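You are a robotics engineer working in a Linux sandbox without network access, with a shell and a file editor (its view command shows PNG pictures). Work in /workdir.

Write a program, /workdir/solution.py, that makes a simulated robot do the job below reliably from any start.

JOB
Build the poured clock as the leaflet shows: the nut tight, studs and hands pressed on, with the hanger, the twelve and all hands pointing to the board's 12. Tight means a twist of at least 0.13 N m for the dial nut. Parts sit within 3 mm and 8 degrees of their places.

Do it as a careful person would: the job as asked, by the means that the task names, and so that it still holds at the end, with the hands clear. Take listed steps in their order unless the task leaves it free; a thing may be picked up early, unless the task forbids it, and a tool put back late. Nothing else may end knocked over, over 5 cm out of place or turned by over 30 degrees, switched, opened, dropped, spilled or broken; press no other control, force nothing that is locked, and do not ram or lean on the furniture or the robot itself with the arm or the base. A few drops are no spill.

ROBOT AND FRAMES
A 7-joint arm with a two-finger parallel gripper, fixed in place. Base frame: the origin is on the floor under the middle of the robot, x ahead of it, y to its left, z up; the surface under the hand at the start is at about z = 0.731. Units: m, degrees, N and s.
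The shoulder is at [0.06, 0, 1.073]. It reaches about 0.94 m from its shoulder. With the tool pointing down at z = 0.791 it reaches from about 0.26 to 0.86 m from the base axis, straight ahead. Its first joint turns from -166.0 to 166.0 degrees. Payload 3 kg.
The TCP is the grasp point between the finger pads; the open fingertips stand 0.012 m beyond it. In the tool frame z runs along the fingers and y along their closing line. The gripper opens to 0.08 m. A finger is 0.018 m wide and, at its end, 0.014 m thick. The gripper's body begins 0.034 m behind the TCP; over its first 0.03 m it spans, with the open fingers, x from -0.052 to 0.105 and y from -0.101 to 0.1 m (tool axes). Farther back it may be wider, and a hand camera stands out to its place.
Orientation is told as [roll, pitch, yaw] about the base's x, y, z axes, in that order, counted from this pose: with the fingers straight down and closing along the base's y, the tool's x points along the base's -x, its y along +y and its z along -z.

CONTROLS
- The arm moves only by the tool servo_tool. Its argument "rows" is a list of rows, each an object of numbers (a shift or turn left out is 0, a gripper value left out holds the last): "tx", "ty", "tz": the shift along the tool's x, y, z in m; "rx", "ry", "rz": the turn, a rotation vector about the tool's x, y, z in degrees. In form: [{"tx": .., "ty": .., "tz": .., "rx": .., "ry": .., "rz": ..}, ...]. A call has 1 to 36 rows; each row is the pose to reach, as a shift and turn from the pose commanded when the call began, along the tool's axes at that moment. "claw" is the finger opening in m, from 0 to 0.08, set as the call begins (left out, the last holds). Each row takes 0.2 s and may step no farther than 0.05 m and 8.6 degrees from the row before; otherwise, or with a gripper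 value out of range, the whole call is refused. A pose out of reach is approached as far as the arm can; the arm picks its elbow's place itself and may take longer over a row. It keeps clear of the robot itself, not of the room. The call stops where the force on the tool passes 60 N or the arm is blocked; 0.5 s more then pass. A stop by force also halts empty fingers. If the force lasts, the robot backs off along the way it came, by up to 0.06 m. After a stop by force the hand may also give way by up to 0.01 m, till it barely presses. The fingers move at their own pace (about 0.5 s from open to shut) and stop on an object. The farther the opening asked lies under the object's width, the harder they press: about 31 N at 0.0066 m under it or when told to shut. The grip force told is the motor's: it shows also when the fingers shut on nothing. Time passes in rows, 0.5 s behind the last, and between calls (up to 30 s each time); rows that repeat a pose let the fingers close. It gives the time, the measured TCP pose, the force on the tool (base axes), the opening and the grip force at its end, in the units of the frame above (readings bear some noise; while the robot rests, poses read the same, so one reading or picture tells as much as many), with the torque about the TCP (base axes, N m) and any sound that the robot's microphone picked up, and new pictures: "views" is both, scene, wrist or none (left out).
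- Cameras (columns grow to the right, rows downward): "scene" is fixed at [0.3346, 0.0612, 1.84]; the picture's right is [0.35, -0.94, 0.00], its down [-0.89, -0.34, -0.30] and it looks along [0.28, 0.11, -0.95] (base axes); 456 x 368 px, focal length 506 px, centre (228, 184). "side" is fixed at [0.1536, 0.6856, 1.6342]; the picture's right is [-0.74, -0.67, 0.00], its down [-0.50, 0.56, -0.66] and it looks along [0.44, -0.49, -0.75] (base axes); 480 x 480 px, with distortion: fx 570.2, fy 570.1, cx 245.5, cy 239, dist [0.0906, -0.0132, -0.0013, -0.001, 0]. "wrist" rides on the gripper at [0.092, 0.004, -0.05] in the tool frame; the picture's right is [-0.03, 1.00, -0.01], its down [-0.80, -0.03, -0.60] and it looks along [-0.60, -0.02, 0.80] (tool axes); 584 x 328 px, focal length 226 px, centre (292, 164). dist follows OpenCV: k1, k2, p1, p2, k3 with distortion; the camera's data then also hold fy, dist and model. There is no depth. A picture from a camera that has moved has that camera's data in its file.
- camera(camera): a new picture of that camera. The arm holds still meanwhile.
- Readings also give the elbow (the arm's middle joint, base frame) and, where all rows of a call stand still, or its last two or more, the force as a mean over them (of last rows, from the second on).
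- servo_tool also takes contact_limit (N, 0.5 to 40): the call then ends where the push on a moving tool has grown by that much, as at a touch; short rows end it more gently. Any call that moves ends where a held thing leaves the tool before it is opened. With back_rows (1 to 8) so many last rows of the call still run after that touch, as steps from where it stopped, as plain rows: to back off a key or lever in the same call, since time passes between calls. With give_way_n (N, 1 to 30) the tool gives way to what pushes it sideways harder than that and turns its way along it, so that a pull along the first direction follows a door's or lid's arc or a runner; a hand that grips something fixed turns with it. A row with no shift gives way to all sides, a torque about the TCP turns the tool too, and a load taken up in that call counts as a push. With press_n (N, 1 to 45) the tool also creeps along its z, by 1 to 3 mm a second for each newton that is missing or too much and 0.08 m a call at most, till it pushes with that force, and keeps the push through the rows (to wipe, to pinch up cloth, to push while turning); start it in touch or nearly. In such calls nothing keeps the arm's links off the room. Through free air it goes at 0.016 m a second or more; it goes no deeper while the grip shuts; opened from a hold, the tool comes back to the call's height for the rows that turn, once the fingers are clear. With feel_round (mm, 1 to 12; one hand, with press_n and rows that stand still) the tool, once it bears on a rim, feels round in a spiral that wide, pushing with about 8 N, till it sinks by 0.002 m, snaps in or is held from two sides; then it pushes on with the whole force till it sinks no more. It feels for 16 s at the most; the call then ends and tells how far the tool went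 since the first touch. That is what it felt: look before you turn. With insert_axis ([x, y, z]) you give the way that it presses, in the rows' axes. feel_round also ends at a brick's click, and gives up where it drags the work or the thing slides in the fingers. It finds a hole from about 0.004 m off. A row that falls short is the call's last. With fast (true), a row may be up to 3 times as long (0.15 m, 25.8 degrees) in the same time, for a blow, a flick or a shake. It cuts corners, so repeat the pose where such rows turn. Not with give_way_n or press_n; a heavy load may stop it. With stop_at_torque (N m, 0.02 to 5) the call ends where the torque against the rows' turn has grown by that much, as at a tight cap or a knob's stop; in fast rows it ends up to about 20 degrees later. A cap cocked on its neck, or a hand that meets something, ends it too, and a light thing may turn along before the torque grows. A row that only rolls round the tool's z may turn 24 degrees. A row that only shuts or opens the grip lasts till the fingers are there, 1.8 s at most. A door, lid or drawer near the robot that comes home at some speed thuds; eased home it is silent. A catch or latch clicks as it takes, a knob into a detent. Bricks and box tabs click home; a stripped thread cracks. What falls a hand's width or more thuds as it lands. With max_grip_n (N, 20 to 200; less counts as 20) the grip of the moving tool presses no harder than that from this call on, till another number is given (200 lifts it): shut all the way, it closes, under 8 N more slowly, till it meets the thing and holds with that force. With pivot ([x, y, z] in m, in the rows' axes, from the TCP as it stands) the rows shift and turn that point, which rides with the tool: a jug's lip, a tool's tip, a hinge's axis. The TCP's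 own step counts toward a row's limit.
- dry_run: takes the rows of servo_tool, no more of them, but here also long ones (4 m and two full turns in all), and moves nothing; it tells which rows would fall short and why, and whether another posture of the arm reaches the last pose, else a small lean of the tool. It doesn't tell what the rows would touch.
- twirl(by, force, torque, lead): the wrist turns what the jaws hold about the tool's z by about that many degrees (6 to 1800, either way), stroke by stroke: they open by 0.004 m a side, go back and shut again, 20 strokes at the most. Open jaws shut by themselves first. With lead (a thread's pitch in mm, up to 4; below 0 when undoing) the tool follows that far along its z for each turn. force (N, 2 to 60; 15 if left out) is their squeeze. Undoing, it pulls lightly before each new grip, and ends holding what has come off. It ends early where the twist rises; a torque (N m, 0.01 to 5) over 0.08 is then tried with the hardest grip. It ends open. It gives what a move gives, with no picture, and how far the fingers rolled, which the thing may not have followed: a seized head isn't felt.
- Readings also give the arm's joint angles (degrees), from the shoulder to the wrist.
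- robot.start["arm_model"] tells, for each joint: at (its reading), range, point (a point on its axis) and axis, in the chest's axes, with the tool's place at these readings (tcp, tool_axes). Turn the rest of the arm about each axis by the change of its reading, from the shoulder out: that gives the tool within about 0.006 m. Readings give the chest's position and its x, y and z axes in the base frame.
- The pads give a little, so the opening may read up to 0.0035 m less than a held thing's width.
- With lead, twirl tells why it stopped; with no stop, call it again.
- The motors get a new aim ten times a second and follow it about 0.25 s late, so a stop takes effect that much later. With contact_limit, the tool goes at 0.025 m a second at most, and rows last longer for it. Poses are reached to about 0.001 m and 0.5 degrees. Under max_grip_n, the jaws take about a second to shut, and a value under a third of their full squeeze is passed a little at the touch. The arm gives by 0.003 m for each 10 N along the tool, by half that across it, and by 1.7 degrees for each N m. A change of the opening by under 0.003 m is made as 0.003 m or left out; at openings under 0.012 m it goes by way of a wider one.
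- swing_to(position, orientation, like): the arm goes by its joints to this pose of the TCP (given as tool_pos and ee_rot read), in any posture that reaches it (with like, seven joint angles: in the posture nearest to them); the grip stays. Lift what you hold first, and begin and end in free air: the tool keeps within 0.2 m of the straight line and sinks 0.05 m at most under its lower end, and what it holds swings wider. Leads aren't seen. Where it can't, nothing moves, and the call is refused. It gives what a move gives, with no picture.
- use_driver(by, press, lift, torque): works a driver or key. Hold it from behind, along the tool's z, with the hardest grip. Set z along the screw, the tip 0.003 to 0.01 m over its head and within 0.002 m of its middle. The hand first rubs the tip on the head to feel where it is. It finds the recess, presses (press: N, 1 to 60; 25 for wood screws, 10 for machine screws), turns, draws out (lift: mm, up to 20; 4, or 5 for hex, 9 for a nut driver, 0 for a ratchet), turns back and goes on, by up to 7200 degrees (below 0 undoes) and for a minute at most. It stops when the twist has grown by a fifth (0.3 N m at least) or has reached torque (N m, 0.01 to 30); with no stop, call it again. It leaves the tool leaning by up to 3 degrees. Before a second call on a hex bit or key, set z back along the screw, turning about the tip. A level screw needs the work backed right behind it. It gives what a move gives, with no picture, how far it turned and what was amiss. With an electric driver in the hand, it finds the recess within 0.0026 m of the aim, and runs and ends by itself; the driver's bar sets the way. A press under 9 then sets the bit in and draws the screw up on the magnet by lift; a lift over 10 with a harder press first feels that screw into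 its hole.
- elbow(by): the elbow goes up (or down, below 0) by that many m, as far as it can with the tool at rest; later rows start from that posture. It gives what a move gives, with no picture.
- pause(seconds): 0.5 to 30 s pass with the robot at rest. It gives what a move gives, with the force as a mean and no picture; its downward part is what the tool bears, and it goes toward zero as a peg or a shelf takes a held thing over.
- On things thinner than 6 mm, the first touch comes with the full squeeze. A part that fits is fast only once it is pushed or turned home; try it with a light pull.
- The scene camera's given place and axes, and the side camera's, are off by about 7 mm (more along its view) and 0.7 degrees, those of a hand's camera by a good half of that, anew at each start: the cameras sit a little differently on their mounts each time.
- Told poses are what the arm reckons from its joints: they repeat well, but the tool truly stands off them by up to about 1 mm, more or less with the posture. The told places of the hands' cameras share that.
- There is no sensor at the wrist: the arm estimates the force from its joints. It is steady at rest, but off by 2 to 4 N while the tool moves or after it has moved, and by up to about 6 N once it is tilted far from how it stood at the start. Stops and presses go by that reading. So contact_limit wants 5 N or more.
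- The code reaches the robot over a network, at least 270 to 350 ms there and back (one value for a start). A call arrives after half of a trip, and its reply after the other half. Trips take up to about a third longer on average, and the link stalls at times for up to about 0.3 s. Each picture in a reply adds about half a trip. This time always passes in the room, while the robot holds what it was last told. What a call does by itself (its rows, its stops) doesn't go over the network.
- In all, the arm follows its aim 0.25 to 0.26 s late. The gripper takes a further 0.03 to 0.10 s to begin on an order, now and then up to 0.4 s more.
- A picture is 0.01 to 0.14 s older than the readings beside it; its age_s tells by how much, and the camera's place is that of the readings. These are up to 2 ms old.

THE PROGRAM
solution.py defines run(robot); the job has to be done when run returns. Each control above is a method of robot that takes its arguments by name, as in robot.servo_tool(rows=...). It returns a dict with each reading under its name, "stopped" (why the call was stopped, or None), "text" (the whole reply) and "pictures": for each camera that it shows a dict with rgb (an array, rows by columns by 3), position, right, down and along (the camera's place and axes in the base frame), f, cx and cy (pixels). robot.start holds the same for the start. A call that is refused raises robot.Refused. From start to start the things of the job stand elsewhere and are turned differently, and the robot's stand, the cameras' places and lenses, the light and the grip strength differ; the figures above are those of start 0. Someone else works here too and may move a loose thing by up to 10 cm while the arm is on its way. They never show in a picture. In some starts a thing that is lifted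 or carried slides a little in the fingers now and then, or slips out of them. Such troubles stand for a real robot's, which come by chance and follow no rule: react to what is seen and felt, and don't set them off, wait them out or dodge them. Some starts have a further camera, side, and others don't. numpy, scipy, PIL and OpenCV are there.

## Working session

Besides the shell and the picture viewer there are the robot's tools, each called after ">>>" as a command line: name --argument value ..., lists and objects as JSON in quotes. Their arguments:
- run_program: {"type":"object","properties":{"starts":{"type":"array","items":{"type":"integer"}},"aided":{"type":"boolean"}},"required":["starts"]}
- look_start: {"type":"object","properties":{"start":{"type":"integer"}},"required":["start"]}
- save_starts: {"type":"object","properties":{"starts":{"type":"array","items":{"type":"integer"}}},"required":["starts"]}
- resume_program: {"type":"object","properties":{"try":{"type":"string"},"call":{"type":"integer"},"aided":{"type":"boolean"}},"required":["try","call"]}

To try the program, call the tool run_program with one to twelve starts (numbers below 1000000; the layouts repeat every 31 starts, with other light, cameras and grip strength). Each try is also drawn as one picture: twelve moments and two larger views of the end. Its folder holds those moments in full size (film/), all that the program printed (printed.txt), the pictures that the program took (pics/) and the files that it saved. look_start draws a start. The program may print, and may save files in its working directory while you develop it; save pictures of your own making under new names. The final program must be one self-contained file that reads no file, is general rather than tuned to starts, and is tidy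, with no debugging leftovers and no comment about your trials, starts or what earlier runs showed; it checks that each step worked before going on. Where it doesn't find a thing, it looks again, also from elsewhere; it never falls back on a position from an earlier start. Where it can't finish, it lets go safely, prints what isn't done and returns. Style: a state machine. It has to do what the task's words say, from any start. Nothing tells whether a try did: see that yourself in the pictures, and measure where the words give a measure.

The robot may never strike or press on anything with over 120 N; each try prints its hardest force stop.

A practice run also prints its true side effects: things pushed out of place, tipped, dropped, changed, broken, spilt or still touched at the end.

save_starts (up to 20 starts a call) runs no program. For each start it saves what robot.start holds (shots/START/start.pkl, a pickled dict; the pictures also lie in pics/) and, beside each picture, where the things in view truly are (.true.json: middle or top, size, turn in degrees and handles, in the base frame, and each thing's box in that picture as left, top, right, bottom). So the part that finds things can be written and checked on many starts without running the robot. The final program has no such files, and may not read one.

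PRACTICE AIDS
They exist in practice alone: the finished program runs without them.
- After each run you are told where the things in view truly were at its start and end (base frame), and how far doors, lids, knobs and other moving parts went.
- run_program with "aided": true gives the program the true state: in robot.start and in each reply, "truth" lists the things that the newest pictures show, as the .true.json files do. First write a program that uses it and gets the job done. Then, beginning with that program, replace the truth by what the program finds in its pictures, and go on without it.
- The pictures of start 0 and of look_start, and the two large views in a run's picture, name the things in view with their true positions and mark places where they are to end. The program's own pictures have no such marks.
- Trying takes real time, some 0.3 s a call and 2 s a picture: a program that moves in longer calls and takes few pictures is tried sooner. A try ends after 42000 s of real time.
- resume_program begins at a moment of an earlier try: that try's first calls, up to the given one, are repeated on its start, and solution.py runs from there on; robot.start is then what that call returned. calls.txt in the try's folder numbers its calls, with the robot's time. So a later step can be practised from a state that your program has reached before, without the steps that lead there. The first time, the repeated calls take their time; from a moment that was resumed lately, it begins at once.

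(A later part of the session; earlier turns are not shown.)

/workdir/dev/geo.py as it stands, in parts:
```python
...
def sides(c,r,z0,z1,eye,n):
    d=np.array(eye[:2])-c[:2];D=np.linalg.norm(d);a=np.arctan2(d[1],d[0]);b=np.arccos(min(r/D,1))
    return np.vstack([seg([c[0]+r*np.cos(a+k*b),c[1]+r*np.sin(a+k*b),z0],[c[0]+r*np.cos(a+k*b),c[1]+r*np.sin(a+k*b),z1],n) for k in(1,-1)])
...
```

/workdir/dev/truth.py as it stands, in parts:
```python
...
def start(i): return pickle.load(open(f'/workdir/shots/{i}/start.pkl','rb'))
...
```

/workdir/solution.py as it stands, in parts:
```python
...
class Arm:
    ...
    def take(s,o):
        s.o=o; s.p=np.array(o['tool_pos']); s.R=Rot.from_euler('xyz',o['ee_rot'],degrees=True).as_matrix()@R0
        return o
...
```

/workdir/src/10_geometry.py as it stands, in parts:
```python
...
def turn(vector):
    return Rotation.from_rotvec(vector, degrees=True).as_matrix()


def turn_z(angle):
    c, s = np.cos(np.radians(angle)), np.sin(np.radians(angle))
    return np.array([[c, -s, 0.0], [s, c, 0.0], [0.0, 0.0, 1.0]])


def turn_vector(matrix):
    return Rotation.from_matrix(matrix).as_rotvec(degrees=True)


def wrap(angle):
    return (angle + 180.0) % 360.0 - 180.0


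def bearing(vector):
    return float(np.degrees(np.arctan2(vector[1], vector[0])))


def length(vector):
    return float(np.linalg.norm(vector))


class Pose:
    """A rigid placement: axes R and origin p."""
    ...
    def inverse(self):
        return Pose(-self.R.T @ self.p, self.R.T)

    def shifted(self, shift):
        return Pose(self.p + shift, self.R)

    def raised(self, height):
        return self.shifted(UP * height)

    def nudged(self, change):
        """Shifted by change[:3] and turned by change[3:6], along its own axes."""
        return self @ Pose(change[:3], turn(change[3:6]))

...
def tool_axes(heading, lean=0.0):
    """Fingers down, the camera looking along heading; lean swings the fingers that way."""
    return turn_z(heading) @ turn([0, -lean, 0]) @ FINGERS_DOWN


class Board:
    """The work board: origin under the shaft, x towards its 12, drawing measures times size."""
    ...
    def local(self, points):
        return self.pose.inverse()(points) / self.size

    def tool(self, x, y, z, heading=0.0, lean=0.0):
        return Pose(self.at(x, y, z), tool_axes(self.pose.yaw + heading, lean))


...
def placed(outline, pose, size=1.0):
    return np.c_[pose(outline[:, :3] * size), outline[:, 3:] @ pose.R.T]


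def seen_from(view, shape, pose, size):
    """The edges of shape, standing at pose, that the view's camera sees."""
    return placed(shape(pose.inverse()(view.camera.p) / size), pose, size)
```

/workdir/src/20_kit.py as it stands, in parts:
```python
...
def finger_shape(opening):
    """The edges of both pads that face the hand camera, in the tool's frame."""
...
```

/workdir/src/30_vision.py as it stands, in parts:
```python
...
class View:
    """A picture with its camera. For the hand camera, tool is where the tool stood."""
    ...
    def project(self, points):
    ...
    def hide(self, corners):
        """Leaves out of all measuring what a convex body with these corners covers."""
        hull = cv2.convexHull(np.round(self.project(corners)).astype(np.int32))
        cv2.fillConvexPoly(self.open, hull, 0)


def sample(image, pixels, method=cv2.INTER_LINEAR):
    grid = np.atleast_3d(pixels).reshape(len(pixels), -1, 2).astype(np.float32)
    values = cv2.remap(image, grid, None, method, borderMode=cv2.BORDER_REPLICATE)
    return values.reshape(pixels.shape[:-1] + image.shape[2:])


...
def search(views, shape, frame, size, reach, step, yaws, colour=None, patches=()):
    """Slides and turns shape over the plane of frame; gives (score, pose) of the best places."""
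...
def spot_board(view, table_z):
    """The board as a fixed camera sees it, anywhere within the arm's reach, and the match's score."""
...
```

View /workdir/v/a.png

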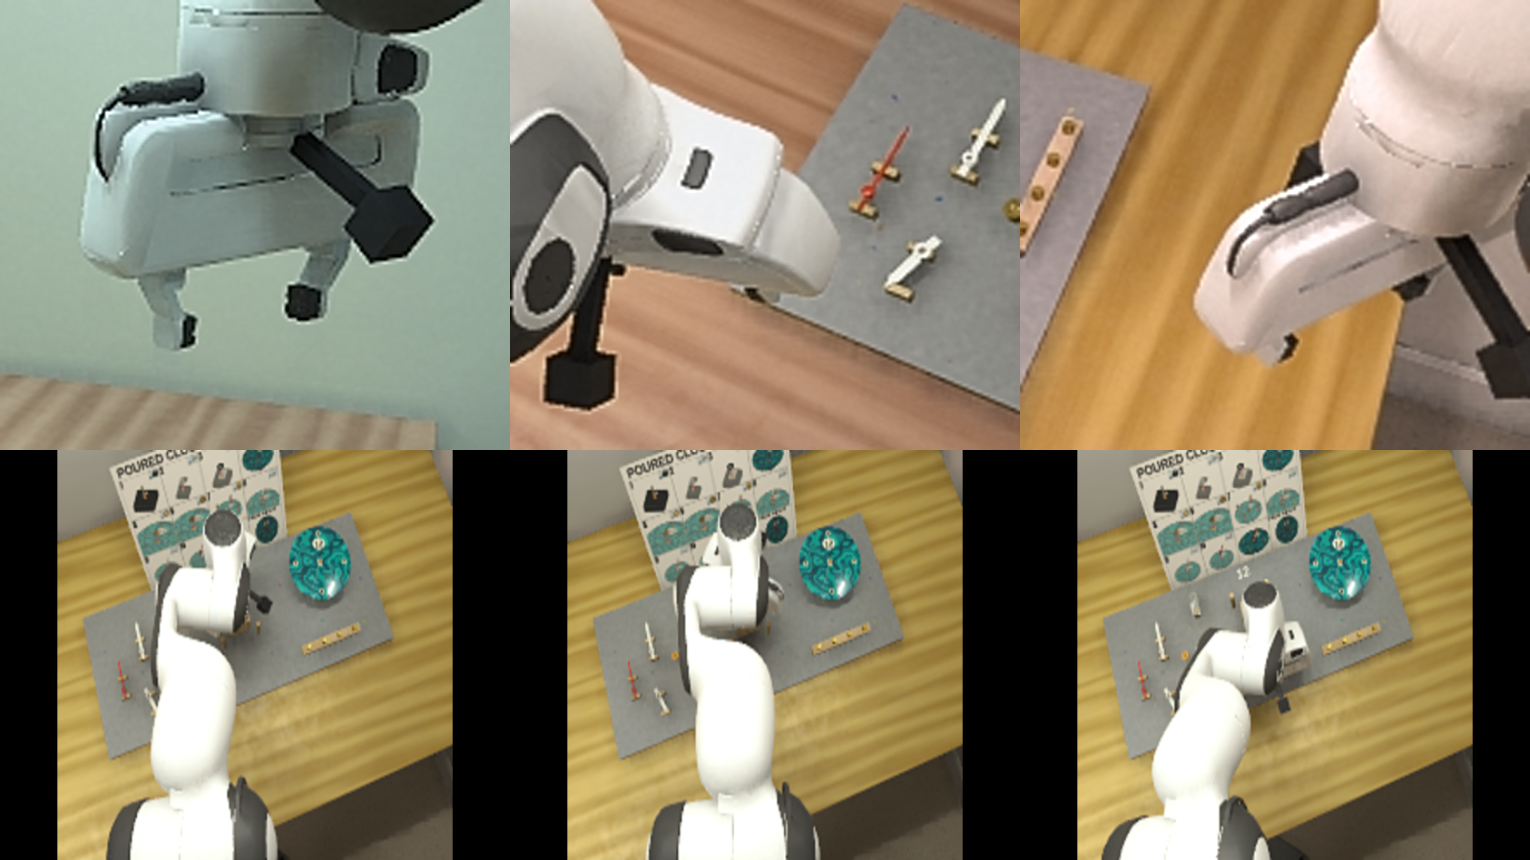

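```bash
cd /workdir/src; cat > 40_arm.py <<'E'

# ---------------------------------------------------------------- the arm

FINGERTIP = 10.5
ROW_KEYS = ("tx", "ty", "tz", "rx", "ry", "rz")


class Arm:
    """Moves the tool and keeps the latest readings. aim is the pose last commanded."""

    def __init__(self, robot):
        self.robot = robot
        self.read(robot.start)
        self.aim = self.pose
        joints = np.array(robot.start["arm_model"]["point"]) * 1000
        self.shoulder = joints[0] + np.array(robot.start["chest position"]) * 1000
        self.span = length(joints[3] - joints[0]) + length(joints[5] - joints[3])
        self.bracket = self.pose.inverse() @ View(robot.start["pictures"]["wrist"]).told
        self.mount_error = Pose()
        self.grey = np.full(3, 128, np.float32)

    def read(self, reply):
        self.reply = reply
        axes = Rotation.from_euler("xyz", reply["ee_rot"], degrees=True).as_matrix() @ FINGERS_DOWN
        self.pose = Pose(np.array(reply["tool_pos"]) * 1000, axes)
        self.force = np.array(reply["force"], float)
        self.opening = reply["opening"] * 1000
        self.stopped = reply["stopped"]

    def look(self):
        return self.mounted(View(self.robot.camera(camera="wrist")["pictures"]["wrist"]), self.opening)

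    def mounted(self, view, opening):
        """Gives a hand camera's view its true camera place, and masks the fingers."""
        view.camera, view.tool = view.told @ self.mount_error, view.told @ self.bracket.inverse()
        view.opening, view.grey = opening, self.grey
        view.open[3:-3, 3:-3] = 1
        for side in (1, -1):
            for section in ([(-1, 11.5), (16, 11.5), (-1, -6.5), (16, -6.5)],
                            [(7, -5), (19, -5), (0, -32), (32, -32)]):
                view.hide(view.tool([(x, side * (opening / 2 + y), z) for x in (-9.5, 9.5) for y, z in section]))
        return view

    def overreach(self, pose):
        """By how much the wrist would lie beyond the stretched arm; below 0 it is in reach."""
        hub = pose.inverse()(self.shoulder) - [0, 0, -207]
        return np.hypot(length(hub[:2]) - 88, hub[2]) - self.span

    def posture(self, pose):
        """The lean of the fingers as a turn vector, and the heading that the wrist can take."""
        axis = np.cross(-UP, pose.R[:, 2])
        lean = axis * np.degrees(np.arctan2(length(axis), -pose.R[2, 2])) / max(length(axis), 1e-9)
        heading = bearing(-(turn(-lean) @ pose.R)[:, 0])
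        middle = bearing(pose.p - self.shoulder) + 45
        return lean, middle + wrap(heading - middle)

    def twist(self, pose):
        """How far the wrist is turned from the middle of its range."""
        return abs(self.posture(pose)[1] - bearing(pose.p - self.shoulder) - 45)

    def between(self, start, goal, pace):
        (lean0, heading0), (lean1, heading1) = self.posture(start), self.posture(goal)
        angle = np.hypot(length(lean1 - lean0), heading1 - heading0)
        count = int(max(length(goal.p - start.p) / pace, angle / 7.0)) + 1
        return [Pose(start.p + (goal.p - start.p) * t,
                     turn(lean0 + (lean1 - lean0) * t) @ tool_axes(heading0 + (heading1 - heading0) * t))
                for t in np.arange(1, count + 1) / count]

    def follow(self, poses, **options):
        """Runs through the poses, one row each; False if the arm was stopped on the way."""
        while poses:
            batch, poses = poses[:21], poses[21:]
            steps = [self.aim.inverse() @ pose for pose in batch]
            rows = [dict(zip(ROW_KEYS, map(float, [*step.p / 1000, *turn_vector(step.R)]))) for step in steps]
            self.read(self.robot.servo_tool(rows=rows, **options))
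            if self.stopped or "press_n" in options:
                self.aim = self.pose
                return not self.stopped
            self.aim = batch[-1]
        return True

    def move(self, *goals, pace=45.0, **options):
        poses = []
        for goal in goals:
            poses += self.between(poses[-1] if poses else self.aim, goal, pace)
        return self.follow(poses, **options)

    def settle(self, goal, tolerance=0.3):
        """Goes to a goal near by in free air, and takes out what the arm falls short by."""
        for _ in range(4):
            if length(goal.p - self.pose.p) < tolerance and length(turn_vector(goal.R.T @ self.pose.R)) < 0.5:
                break
            self.aim = self.pose
            self.move(goal, pace=15)
        self.aim = goal

    def jaws(self, opening, **options):
        self.follow([self.aim], claw=float(np.clip(opening, 0, 80)) / 1000, **options)

E
cat > 50_calibrate.py <<'E'

# ---------------------------------------------------------------- calibration

def fingers_view(arm, views):
    """The views merged in the tool's frame: the fingers stay sharp and the room blurs away."""
    first, axes = views[0], arm.bracket.R.T
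    return View({"rgb": np.mean([view.rgb for view in views], 0), "position": arm.bracket.p / 1000,
                 "right": axes[0], "down": axes[1], "along": axes[2],
                 "f": first.focal[0], "cx": first.centre[0] + 0.5, "cy": first.centre[1] + 0.5})


def mount_from_fingers(arm, fingers, opening):
    """How far the hand camera sits from its told place, by where it sees the pads."""
    pads = finger_shape(opening)
    plane = Pose([8.7, 0, 0], turn([0, 90, 0]))
    flat = placed(pads, plane.inverse())
    _, seen = max((search([fingers], lambda eye: flat, plane.shifted([depth, 0, 0]), 1, 22, 0.6, [0])[0]
                   for depth in np.arange(-14, 14.1, 1.0)), key=lambda match: match[0])
    return Pose((plane.p - seen.p) @ arm.bracket.R)


def adjust(arm, board, near, far, fingers):
    """Fits the camera's mounting and the board's place and size to all pictures at once."""
    pads, mount = finger_shape(near[0].opening), arm.mount_error

    def unpack(values):
        pose = board.pose.nudged(np.r_[values[6:9], 0, 0, values[9]])
        return mount.nudged(values[:6]), Board(pose, board.size + values[10] / 100)

    def model(values):
        error, trial = unpack(values)
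        for view in [*near, *far, fingers]:
            view.camera = view.told @ error
        return ([(view, seen_from(view, nest_shape, trial.pose, trial.size)) for view in near]
                + [(view, seen_from(view, board_shape, trial.pose, trial.size)) for view in far]
                + [(fingers, pads)] * 2)

    values, quality = fit(model, [3, 3, 3, 1, 1, 1, 5, 5, 5, 2, 4], (5, 4, 3, 2, 1.5))
    arm.mount_error, board = unpack(values)
    for view in near + far:
        arm.mounted(view, view.opening)
    return board, quality


def calibrate_on_board(arm, board):
    """Looks at the board from several sides. Gives the board, the fit's quality and the wide view."""
    arm.move(board.tool(-70, 0, 290), claw=0.07)
    far = [arm.look()]
    near = []
    for x, y, z, heading in ((0, -25, 160, -90), (45, 0, 160, 0), (-45, 0, 150, 0), (0, 25, 160, 90)):
        arm.move(board.tool(x, y, z, heading))
        near.append(arm.look())
    fingers = fingers_view(arm, near + far)
    arm.mount_error = mount_from_fingers(arm, fingers, arm.opening)
    for view in near + far:
        arm.mounted(view, view.opening)
    _, pose = max((search(near, nest_shape, board.pose.raised(height), board.size, 50, 2, [0])[0]
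                   for height in np.arange(-24, 25, 3)), key=lambda match: match[0])
    board, _ = adjust(arm, Board(pose, board.size), near, [], fingers)
    board, quality = adjust(arm, board, near, far, fingers)
    bare = np.array([board.at(x, y, 0) for x in (-170, -140, -110) for y in range(-120, 121, 20)])
    arm.grey = far[0].grey = np.median(sample(far[0].rgb, far[0].project(bare)), 0) + 4
    return board, quality, far[0]

E
cd ../dev; cat > rec.py <<'E'

# ---- dev recorder
import pickle as _pk, traceback as _tb
_LOG=[]; _TXT=open('log.txt','w')
def log(*a): print(*a,file=_TXT,flush=True)
np.set_printoptions(suppress=True,precision=2,linewidth=200)
class _Rec:
    def __init__(s,r): s._r=r; s.start=r.start; s.Refused=r.Refused; _LOG.append(('start',{},r.start))
    def __getattr__(s,n):
        def f(**k):
            try: o=getattr(s._r,n)(**k)
            except s._r.Refused as e:
                log('REFUSED',n,e); _LOG.append((n,k,{'refused':str(e)})); raise
            _LOG.append((n,k,o))
            skip=('stopped','text','clock','tool_pos','ee_rot','force','moment','opening','grip_force','joint angles','elbow',"joints allow a turn about the tool's z of",'chest position','chest axes','truth','pictures','taken')
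            ex={a:b for a,b in o.items() if a not in skip}
            kk={a:(len(b) if a=='rows' else (round(b,4) if isinstance(b,float) else b)) for a,b in k.items()}
            if 'tool_pos' in o: log(f'  #{len(_LOG)-1} {o["clock"]:.0f}s',n[:5],kk,o['tool_pos'],o['ee_rot'],'F',o['force'],'o',o['opening'],o['grip_force'],o['stopped'] or '',ex or '')
            else: log(f'  #{len(_LOG)-1}',n,kk,o['text'] if n!='camera' else '')
            return o
        return f
_run=run
def run(robot):
    try: _run(_Rec(robot))
    except Exception: log(_tb.format_exc()); print(_tb.format_exc()[-600:])
    finally: _pk.dump(_LOG,open('log.pkl','wb')); _TXT.close()
E
cat > mk.sh <<'E'
#!/bin/bash
# mk.sh [experiment.py]
cd /workdir; cat src/*.py ${1:+dev/$1} dev/rec.py > solution.py; python3 -m py_compile solution.py
E
chmod +x mk.sh
cat > e1.py <<'E'
def run(robot):
    arm=Arm(robot)
    board,sc=spot_board(View(robot.start['pictures']['scene']),731)
    board,q,wide=calibrate_on_board(arm,board)
    log('board',board.pose.p,board.pose.yaw,board.size,'q',q,'mount',arm.mount_error.p,turn_vector(arm.mount_error.R),arm.grey)
    # touch the board
    arm.move(board.tool(-150,60,150),claw=0.0)
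    arm.move(board.tool(-150,60,25));arm.settle(board.tool(-150,60,25));log('settled',arm.pose.p-arm.aim.p)
    for z in (13,12,11,10,9,8):
        arm.move(Pose(board.at(-150,60,0)+UP*z,arm.aim.R),pace=3);log('z',z,arm.pose.p[2]-board.pose.p[2],arm.force)
    arm.move(board.tool(-150,60,25))
    arm.move(board.tool(-150,60,0),pace=3,contact_limit=6);log('contact',arm.pose.p[2]-board.pose.p[2],arm.reply['text'])
    arm.move(board.tool(-150,60,25));log('back',arm.pose.p-arm.aim.p)
    arm.move(board.tool(-150,60,150),claw=0.04)
    for x,y,z,h in [(-95,160,18,0),(-20,160,18,25),(-20,220,18,0),(70,160,28,0),(-112,280,20,0),(18,280,20,0),(-55,350,20,0),(-135,-226,23,0)]:
        d=turn_z(h)[:,0]*45
        arm.move(board.tool(*board.local(arm.aim.p)[:2],135,h),board.tool(x+d[0],y+d[1],135,h),board.tool(x+d[0],y+d[1],z+45,h));arm.look()
        arm.move(board.tool(x,y,z+30,h));arm.look()
    arm.move(board.tool(-135,-226,150),board.tool(-40,-250,170,-20,10));arm.look()
E
./mk.sh e1.py
```

```text
(no output)
```

>>> run_program --starts '[3,1]'

```text
start 3: the program ran to its end; ended at 90 s after 60 calls; force stops 0; side effects: none; picture: runs/006_start3/film.png
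truly, at the start (base frame, m): clock hanger middle [0.788, 0.085, 0.757], turned -79.0 degrees; rubber washer middle [0.685, 0.065, 0.756], turned -79.0 degrees; poured clock face middle [0.815, -0.333, 0.795], turned 96.0 degrees; brass washer middle [0.676, 0.121, 0.755], turned -107.0 degrees; dial nut middle [0.615, 0.052, 0.754], turned -90.0 degrees; hour stud middle [0.64, -0.276, 0.753], turned -173.0 degrees; hour stud middle [0.648, -0.32, 0.753], turned 51.0 degrees; hour stud middle [0.657, -0.364, 0.753], turned -103.0 degrees; hour stud middle [0.666, -0.408, 0.753], turned -113.0 degrees; hour hand middle [0.578, 0.162, 0.755], turned 122.0 degrees; minute hand middle [0.718, 0.188, 0.755], turned -79.0 degrees; second hand middle [0.641, 0.241, 0.757], turned -79.0 degrees
truly, at the end (base frame, m): clock hanger middle [0.788, 0.085, 0.757], turned -79.0 degrees; rubber washer middle [0.685, 0.065, 0.756], turned -79.0 degrees; poured clock face middle [0.815, -0.333, 0.795], turned 96.0 degrees; brass washer middle [0.676, 0.121, 0.755], turned -107.0 degrees; dial nut middle [0.615, 0.052, 0.754], turned -90.0 degrees; hour stud middle [0.64, -0.276, 0.753], turned -173.0 degrees; hour stud middle [0.648, -0.32, 0.753], turned 51.0 degrees; hour stud middle [0.657, -0.364, 0.753], turned -103.0 degrees; hour stud middle [0.666, -0.408, 0.753], turned -113.0 degrees; hour hand middle [0.578, 0.162, 0.755], turned 122.0 degrees; minute hand middle [0.718, 0.188, 0.755], turned -79.0 degrees; second hand middle [0.641, 0.241, 0.757], turned -79.0 degrees; clock movement middle [0.734, -0.082, 0.813], turned -79.0 degrees; clock work board middle [0.715, -0.086, 0.765], turned -79.0 degrees; clock leaflet middle [0.97, -0.036, 0.856], turned -79.0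 degrees

start 1: the program ran to its end; ended at 86 s after 56 calls; force stops 0; side effects: none; picture: runs/006_start1/film.png
truly, at the start (base frame, m): clock hanger middle [0.76, -0.047, 0.759], turned -60.0 degrees; rubber washer middle [0.655, -0.045, 0.757], turned -91.0 degrees; poured clock face middle [0.697, -0.453, 0.796], turned 92.0 degrees; brass washer middle [0.656, 0.012, 0.757], turned -89.0 degrees; dial nut middle [0.583, -0.044, 0.755], turned 104.0 degrees; hour stud middle [0.539, -0.37, 0.755], turned -24.0 degrees; hour stud middle [0.538, -0.415, 0.755], turned -160.0 degrees; hour stud middle [0.538, -0.46, 0.755], turned 129.0 degrees; hour stud middle [0.537, -0.505, 0.755], turned 180.0 degrees; hour hand middle [0.573, 0.075, 0.757], turned 107.0 degrees; minute hand middle [0.712, 0.069, 0.757], turned -91.0 degrees; second hand middle [0.648, 0.137, 0.758], turned -91.0 degrees
truly, at the end (base frame, m): clock hanger middle [0.76, -0.047, 0.759], turned -60.0 degrees; rubber washer middle [0.655, -0.045, 0.757], turned -91.0 degrees; poured clock face middle [0.697, -0.453, 0.796], turned 92.0 degrees; brass washer middle [0.656, 0.012, 0.757], turned -89.0 degrees; dial nut middle [0.583, -0.044, 0.755], turned 104.0 degrees; hour stud middle [0.539, -0.37, 0.755], turned -24.0 degrees; hour stud middle [0.538, -0.415, 0.755], turned -160.0 degrees; hour stud middle [0.538, -0.46, 0.755], turned 129.0 degrees; hour stud middle [0.537, -0.505, 0.755], turned 180.0 degrees; hour hand middle [0.573, 0.075, 0.757], turned 107.0 degrees; minute hand middle [0.712, 0.069, 0.757], turned -91.0 degrees; second hand middle [0.648, 0.137, 0.758], turned -91.0 degrees; clock movement middle [0.671, -0.199, 0.814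], turned -91.0 degrees; clock work board middle [0.652, -0.199, 0.767], turned -91.0 degrees; clock leaflet middle [0.914, -0.188, 0.858], turned -91.0 degrees
```

```bash
cd /workdir; head -62 runs/006_start3/log.txt | cut -c1-220; grep -v '^  #' runs/006_start1/log.txt | head -9
```

```text
  #1 8s servo {'rows': 8, 'claw': 0.07} [0.6713, -0.1013, 1.0247] [0.1, 0.3, 11.2] F [0.1, 0.7, 1.2] o 0.0698 0.1  
  #2 camera {'camera': 'wrist'} 
  #3 12s servo {'rows': 13} [0.7416, -0.1119, 0.9003] [0.0, 0.0, -78.8] F [0.5, -1.2, 2.1] o 0.0698 0.1  
  #4 camera {'camera': 'wrist'} 
  #5 16s servo {'rows': 13} [0.7793, -0.0793, 0.9005] [0.0, 0.3, 11.1] F [0.2, -0.9, 0.2] o 0.0698 0.1  
  #6 camera {'camera': 'wrist'} 
  #7 18s servo {'rows': 2} [0.6944, -0.0967, 0.8908] [0.0, 0.2, 10.9] F [1.7, 0.2, 0.4] o 0.0698 0.1  
  #8 camera {'camera': 'wrist'} 
  #9 22s servo {'rows': 13} [0.7325, -0.0648, 0.8997] [0.2, 0.3, 101.2] F [-0.6, -2.5, 2.6] o 0.0698 0.0  
  #10 camera {'camera': 'wrist'} 
board [733.18 -82.11 739.1 ] 11.055131545475579 0.9561976773484931 q 0.93158953722334 mount [ 1.45 -7.18  6.22] [-0.1  -0.14 -0.33] [157.1  147.87 144.15]
  #11 28s servo {'rows': 13, 'claw': 0.0} [0.5809, -0.0531, 0.8825] [-0.1, -0.2, 11.1] F [0.9, -0.5, 1.1] o 0.0 45.2  
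  #12 29s servo {'rows': 3} [0.5811, -0.053, 0.7633] [-0.1, -0.1, 11.3] F [0.0, -1.1, 1.2] o 0.0 45.4  
  #13 30s servo {'rows': 1} [0.5814, -0.0538, 0.7631] [-0.1, -0.1, 10.8] F [-0.6, -0.2, 0.8] o 0.0 45.2  
  #14 31s servo {'rows': 1} [0.5812, -0.0531, 0.7625] [0.4, 0.1, 10.8] F [-0.9, 0.8, 0.2] o 0.0 45.2  
  #15 32s servo {'rows': 1} [0.5812, -0.0529, 0.7626] [-0.1, -0.1, 11.4] F [-0.6, 0.3, 0.4] o 0.0 44.8  
  #16 33s servo {'rows': 1} [0.5814, -0.0537, 0.7633] [-0.2, 0.3, 11.0] F [1.0, -0.3, 1.6] o 0.0 45.3  
settled [-0.01 -0.39  0.29]
  #17 35s servo {'rows': 4} [0.5818, -0.0535, 0.7524] [-0.2, 0.2, 11.0] F [-0.7, 0.2, 1.5] o 0.0 45.2  
z 13 13.296322547356226 [-0.7  0.2  1.5]
  #18 36s servo {'rows': 1} [0.5816, -0.0537, 0.7514] [-0.2, 0.2, 11.0] F [-1.3, 0.3, 2.5] o 0.0 45.1  
z 12 12.296322547356226 [-1.3  0.3  2.5]
  #19 37s servo {'rows': 1} [0.5816, -0.0537, 0.7514] [-0.2, 0.2, 11.0] F [-1.6, 0.3, 3.9] o 0.0 45.7  
z 11 12.296322547356226 [-1.6  0.3  3.9]
  #20 38s servo {'rows': 1} [0.5816, -0.0537, 0.7514] [-0.1, 0.1, 11.0] F [-2.7, 0.5, 6.6] o 0.0 45.5  
z 10 12.296322547356226 [-2.7  0.5  6.6]
  #21 39s servo {'rows': 1} [0.5817, -0.0537, 0.7513] [-0.1, 0.1, 11.0] F [-3.4, 0.6, 8.9] o 0.0 44.8  
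z 9 12.196322547356203 [-3.4  0.6  8.9]
  #22 40s servo {'rows': 1} [0.5819, -0.0537, 0.7513] [-0.2, 0.0, 11.0] F [-4.0, 0.5, 11.2] o 0.0 45.1  
z 8 12.196322547356203 [-4.   0.5 11.2]
  #23 41s servo {'rows': 1} [0.5816, -0.0534, 0.7632] [-0.2, 0.2, 11.0] F [0.7, -1.1, -0.6] o 0.0 45.0  
  #24 43s servo {'rows': 8, 'contact_limit': 6} [0.5815, -0.0536, 0.7513] [-0.2, 0.2, 11.0] F [0.1, -2.4, 2.2] o 0.0 45.4 stopped in row 6: the force on the tool changed by as much as was asked; the commanded pose now li
contact 12.196322547356203 clock: 43.4
tool_pos: [0.5815, -0.0536, 0.7513]
ee_rot: [-0.2, 0.2, 11.0]
force: [0.1, -2.4, 2.2]
moment: [0.3, 0.02, 0.16]
opening: 0.0
grip_force: 45.4
joint angles: [0.3, 32.2, -5.1, 129.5, 7.7, 18.8, -22.3]
elbow: [0.298, -0.006, 1.297]
joints allow a turn about the tool's z of: [180.0, -230.0]
chest position: [-0.0001, -0.0001, 1.073]
chest axes: [[1.0, 0.0, 0.0], [0.0, 1.0, 0.0], [0.0, 0.0, 1.0]]
stopped in row 6: the force on the tool changed by as much as was asked; the commanded pose now lies on the row's line, as far along as the tool got
  #25 44s servo {'rows': 1} [0.5809, -0.0535, 0.7629] [0.2, 0.1, 11.0] F [-0.8, -0.1, -0.6] o 0.0 45.2  
back [-0.51 -0.19 -0.11]
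  #26 46s servo {'rows': 3, 'claw': 0.04} [0.5817, -0.0537, 0.8827] [0.2, 0.1, 11.0] F [-0.7, -0.8, 0.1] o 0.04 0.0  
  #27 48s servo {'rows': 7} [0.6573, 0.0583, 0.7997] [0.2, 0.2, 11.0] F [-0.1, 0.6, 2.2] o 0.04 0.1  
  #28 camera {'camera': 'wrist'} 
  #29 50s servo {'rows': 2} [0.6149, 0.0509, 0.7851] [0.3, 0.0, 11.0] F [1.0, -1.5, 2.1] o 0.04 0.0  
  #30 camera {'camera': 'wrist'} 
  #31 54s servo {'rows': 9} [0.7202, 0.0898, 0.7998] [0.1, 0.0, 36.1] F [0.5, -0.5, 0.8] o 0.04 0.0  
  #32 camera {'camera': 'wrist'} 
  #33 56s servo {'rows': 2} [0.6849, 0.0648, 0.7857] [0.1, -0.1, 36.1] F [1.1, 0.0, 2.6] o 0.04 0.0  
  #34 camera {'camera': 'wrist'} 
  #35 59s servo {'rows': 8} [0.7167, 0.1287, 0.8] [0.1, -0.1, 11.1] F [0.6, -1.5, 0.5] o 0.04 0.0  
  #36 camera {'camera': 'wrist'} 
  #37 60s servo {'rows': 2} [0.6742, 0.1208, 0.7859] [0.1, -0.2, 11.1] F [-0.6, 0.6, 1.0] o 0.04 0.1  
  #38 camera {'camera': 'wrist'} 
  #39 63s servo {'rows': 8} [0.8128, 0.0892, 0.809] [0.1, -0.1, 11.1] F [-0.3, -1.4, 2.8] o 0.04 0.1  
  #40 camera {'camera': 'wrist'} 
board [ 671.45 -199.24  740.06] -1.1063418276233823 0.9601959858682774 q 0.9492063492063492 mount [-1.29 -2.26  5.98] [ 0.14  0.13 -0.28] [136.57 139.26 114.44]
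settled [ 0.14  0.26 -0.06]
z 13 13.344320264401517 [-0.1  1.1  2.7]
z 12 12.94432026440154 [-0.7  1.   4.9]
z 11 12.94432026440154 [-1.4  1.3  8.2]
z 10 12.94432026440154 [-2.5  1.7 10.9]
z 9 12.94432026440154 [-3.5  2.  13.4]
z 8 12.94432026440154 [-3.9  2.4 15.7]
contact 12.94432026440154 clock: 39.7
```

```bash
cd /workdir/dev; cat > e2.py <<'E'
def run(robot):
    arm=Arm(robot)
    g=Pose([700,-80,900],tool_axes(10))
    arm.move(g)
    def rep(tag): log(tag,'pos',arm.pose.p-g.p,'err',arm.pose.p-arm.aim.p,'rerr',turn_vector(arm.pose.R@arm.aim.R.T))
    rep('start')
    for d,n in (([.3,0,0],6),([-.3,0,0],4),([0,.3,0],5),([0,0,-1],3),([0,0,-3],4),([0,0,-8],3),([0,0,0],2)):
        for k in range(n):
            arm.move(arm.aim.shifted(d));rep(d)
    for d in ([0,0,.2],[0,.2,0]):
        for k in range(4):
            arm.move(Pose(arm.aim.p,turn(d)@arm.aim.R));rep(('r',d))
    for k in range(4):
        arm.move(g.raised(20));arm.move(g,pace=45 if k<2 else 3);rep('again')
E
./mk.sh e2.py
```

```text
(no output)
```

>>> run_program --starts '[3]' --aided true

```text
start 3: the program ran to its end; ended at 53 s after 44 calls; force stops 0; side effects: none; picture: runs/007_start3/film.png
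truly, at the start (base frame, m): clock hanger middle [0.788, 0.085, 0.757], turned -79.0 degrees; rubber washer middle [0.685, 0.065, 0.756], turned -79.0 degrees; poured clock face middle [0.815, -0.333, 0.795], turned 96.0 degrees; brass washer middle [0.676, 0.121, 0.755], turned -107.0 degrees; dial nut middle [0.615, 0.052, 0.754], turned -90.0 degrees; hour stud middle [0.64, -0.276, 0.753], turned -173.0 degrees; hour stud middle [0.648, -0.32, 0.753], turned 51.0 degrees; hour stud middle [0.657, -0.364, 0.753], turned -103.0 degrees; hour stud middle [0.666, -0.408, 0.753], turned -113.0 degrees; hour hand middle [0.578, 0.162, 0.755], turned 122.0 degrees; minute hand middle [0.718, 0.188, 0.755], turned -79.0 degrees; second hand middle [0.641, 0.241, 0.757], turned -79.0 degrees
truly, at the end (base frame, m): clock hanger middle [0.788, 0.085, 0.757], turned -79.0 degrees; rubber washer middle [0.685, 0.065, 0.756], turned -79.0 degrees; poured clock face middle [0.815, -0.333, 0.795], turned 96.0 degrees; brass washer middle [0.676, 0.121, 0.755], turned -107.0 degrees; dial nut middle [0.615, 0.052, 0.754], turned -90.0 degrees; hour stud middle [0.64, -0.276, 0.753], turned -173.0 degrees; hour stud middle [0.648, -0.32, 0.753], turned 51.0 degrees; hour stud middle [0.657, -0.364, 0.753], turned -103.0 degrees; hour stud middle [0.666, -0.408, 0.753], turned -113.0 degrees; hour hand middle [0.578, 0.162, 0.755], turned 122.0 degrees; minute hand middle [0.718, 0.188, 0.755], turned -79.0 degrees; second hand middle [0.641, 0.241, 0.757], turned -79.0 degrees; clock movement middle [0.734, -0.082, 0.813], turned -79.0 degrees; clock work board middle [0.715, -0.086, 0.765], turned -79.0 degrees; clock leaflet middle [0.97, -0.036, 0.856], turned -79.0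 degrees
```

```bash
cd /workdir; grep -v '^  #' $(ls -dt runs/*/ | head -1)log.txt
```

```text
start pos [-0.7  0.9  0. ] err [-0.7  0.9  0. ] rerr [-0.12  0.08 -0.1 ]
[0.3, 0, 0] pos [0.3 0.3 0.2] err [0.  0.3 0.2] rerr [-0.02  0.1  -0.1 ]
[0.3, 0, 0] pos [ 0.7 -0.3 -0.6] err [ 0.1 -0.3 -0.6] rerr [-0.12  0.08 -0.1 ]
[0.3, 0, 0] pos [ 0.8 -0.3 -0.5] err [-0.1 -0.3 -0.5] rerr [-0.12  0.08 -0.1 ]
[0.3, 0, 0] pos [ 0.8 -0.3 -0.5] err [-0.4 -0.3 -0.5] rerr [-0.12  0.08 -0.1 ]
[0.3, 0, 0] pos [ 1.4 -0.1 -0.5] err [-0.1 -0.1 -0.5] rerr [-0.12  0.08 -0.1 ]
[0.3, 0, 0] pos [ 1.4 -0.4 -0.4] err [-0.4 -0.4 -0.4] rerr [-0.12  0.08 -0.1 ]
[-0.3, 0, 0] pos [ 1.4 -0.4 -0.4] err [-0.1 -0.4 -0.4] rerr [-0.12  0.08 -0.1 ]
[-0.3, 0, 0] pos [ 1.4 -0.4 -0.4] err [ 0.2 -0.4 -0.4] rerr [-0.12  0.08 -0.1 ]
[-0.3, 0, 0] pos [ 1.4 -0.4 -0.4] err [ 0.5 -0.4 -0.4] rerr [-0.12  0.08 -0.1 ]
[-0.3, 0, 0] pos [ 0.5 -0.4 -0.7] err [-0.1 -0.4 -0.7] rerr [-0.02  0.1  -0.1 ]
[0, 0.3, 0] pos [ 1.1  0.9 -0.2] err [ 0.5  0.6 -0.2] rerr [-0.12  0.08 -0.1 ]
[0, 0.3, 0] pos [ 1.   0.8 -0.2] err [ 0.4  0.2 -0.2] rerr [-0.12  0.08 -0.1 ]
[0, 0.3, 0] pos [ 1.   0.8 -0.2] err [ 0.4 -0.1 -0.2] rerr [-0.12  0.08 -0.1 ]
[0, 0.3, 0] pos [ 1.   0.8 -0.2] err [ 0.4 -0.4 -0.2] rerr [-0.12  0.08 -0.1 ]
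[0, 0.3, 0] pos [ 0.3  1.5 -0.4] err [-0.3  0.  -0.4] rerr [-0.12  0.08 -0.1 ]
[0, 0, -1] pos [ 0.4  1.4 -1.3] err [-0.2 -0.1 -0.3] rerr [-0.12  0.08 -0.1 ]
[0, 0, -1] pos [ 0.1  1.5 -2.4] err [-0.5  0.  -0.4] rerr [-0.12  0.08 -0.1 ]
[0, 0, -1] pos [ 0.2  1.5 -3.6] err [-0.4  0.  -0.6] rerr [-0.12  0.08 -0.1 ]
[0, 0, -3] pos [ 0.4  1.5 -6.5] err [-0.2  0.  -0.5] rerr [-0.12  0.08 -0.1 ]
[0, 0, -3] pos [ 0.1  1.5 -9.5] err [-0.5  0.  -0.5] rerr [-0.12  0.08 -0.1 ]
[0, 0, -3] pos [  0.2   1.3 -12.4] err [-0.4 -0.2 -0.4] rerr [-0.12  0.08 -0.1 ]
[0, 0, -3] pos [  0.4   1.3 -15.3] err [-0.2 -0.2 -0.3] rerr [-0.12  0.08 -0.1 ]
[0, 0, -8] pos [  0.7   1.3 -23.4] err [ 0.1 -0.2 -0.4] rerr [-0.12  0.08 -0.1 ]
[0, 0, -8] pos [  0.5   1.4 -31.4] err [-0.1 -0.1 -0.4] rerr [-0.12  0.08 -0.1 ]
[0, 0, -8] pos [  0.8   1.4 -38.9] err [ 0.2 -0.1  0.1] rerr [-0.12  0.08 -0.1 ]
[0, 0, 0] pos [  0.6   1.4 -39. ] err [ 0.  -0.1  0. ] rerr [-0.12  0.08 -0.1 ]
[0, 0, 0] pos [  0.5   1.4 -39.1] err [-0.1 -0.1 -0.1] rerr [-0.12  0.08 -0.1 ]
('r', [0, 0, 0.2]) pos [  0.5   1.4 -39.1] err [-0.1 -0.1 -0.1] rerr [-0.12  0.08 -0.3 ]
('r', [0, 0, 0.2]) pos [  0.5   1.4 -39.1] err [-0.1 -0.1 -0.1] rerr [-0.12  0.08  0.  ]
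('r', [0, 0, 0.2]) pos [  0.5   1.4 -39.1] err [-0.1 -0.1 -0.1] rerr [-0.12  0.08 -0.2 ]
('r', [0, 0, 0.2]) pos [  0.5   1.5 -39.1] err [-0.1  0.  -0.1] rerr [-0.12  0.08  0.1 ]
('r', [0, 0.2, 0]) pos [  0.5   1.4 -39.1] err [-0.1 -0.1 -0.1] rerr [-0.12 -0.12  0.1 ]
('r', [0, 0.2, 0]) pos [  0.5   1.4 -39.1] err [-0.1 -0.1 -0.1] rerr [-0.12 -0.32  0.1 ]
('r', [0, 0.2, 0]) pos [  0.7   1.4 -39. ] err [ 0.1 -0.1  0. ] rerr [0.16 0.14 0.1 ]
('r', [0, 0.2, 0]) pos [  0.6   1.4 -39.1] err [ 0.  -0.1 -0.1] rerr [ 0.16 -0.06  0.1 ]
again pos [-0.3 -0.4 -0.8] err [-0.3 -0.4 -0.8] rerr [-0.03  0.2   0.1 ]
again pos [ 0.2 -0.4  0.4] err [ 0.2 -0.4  0.4] rerr [-0.02  0.1   0.1 ]
again pos [ 0.  -0.2 -0.5] err [ 0.  -0.2 -0.5] rerr [-0.03  0.2   0.1 ]
again pos [-0.3 -0.2 -0.3] err [-0.3 -0.2 -0.3] rerr [-0.03  0.2   0.1 ]
```

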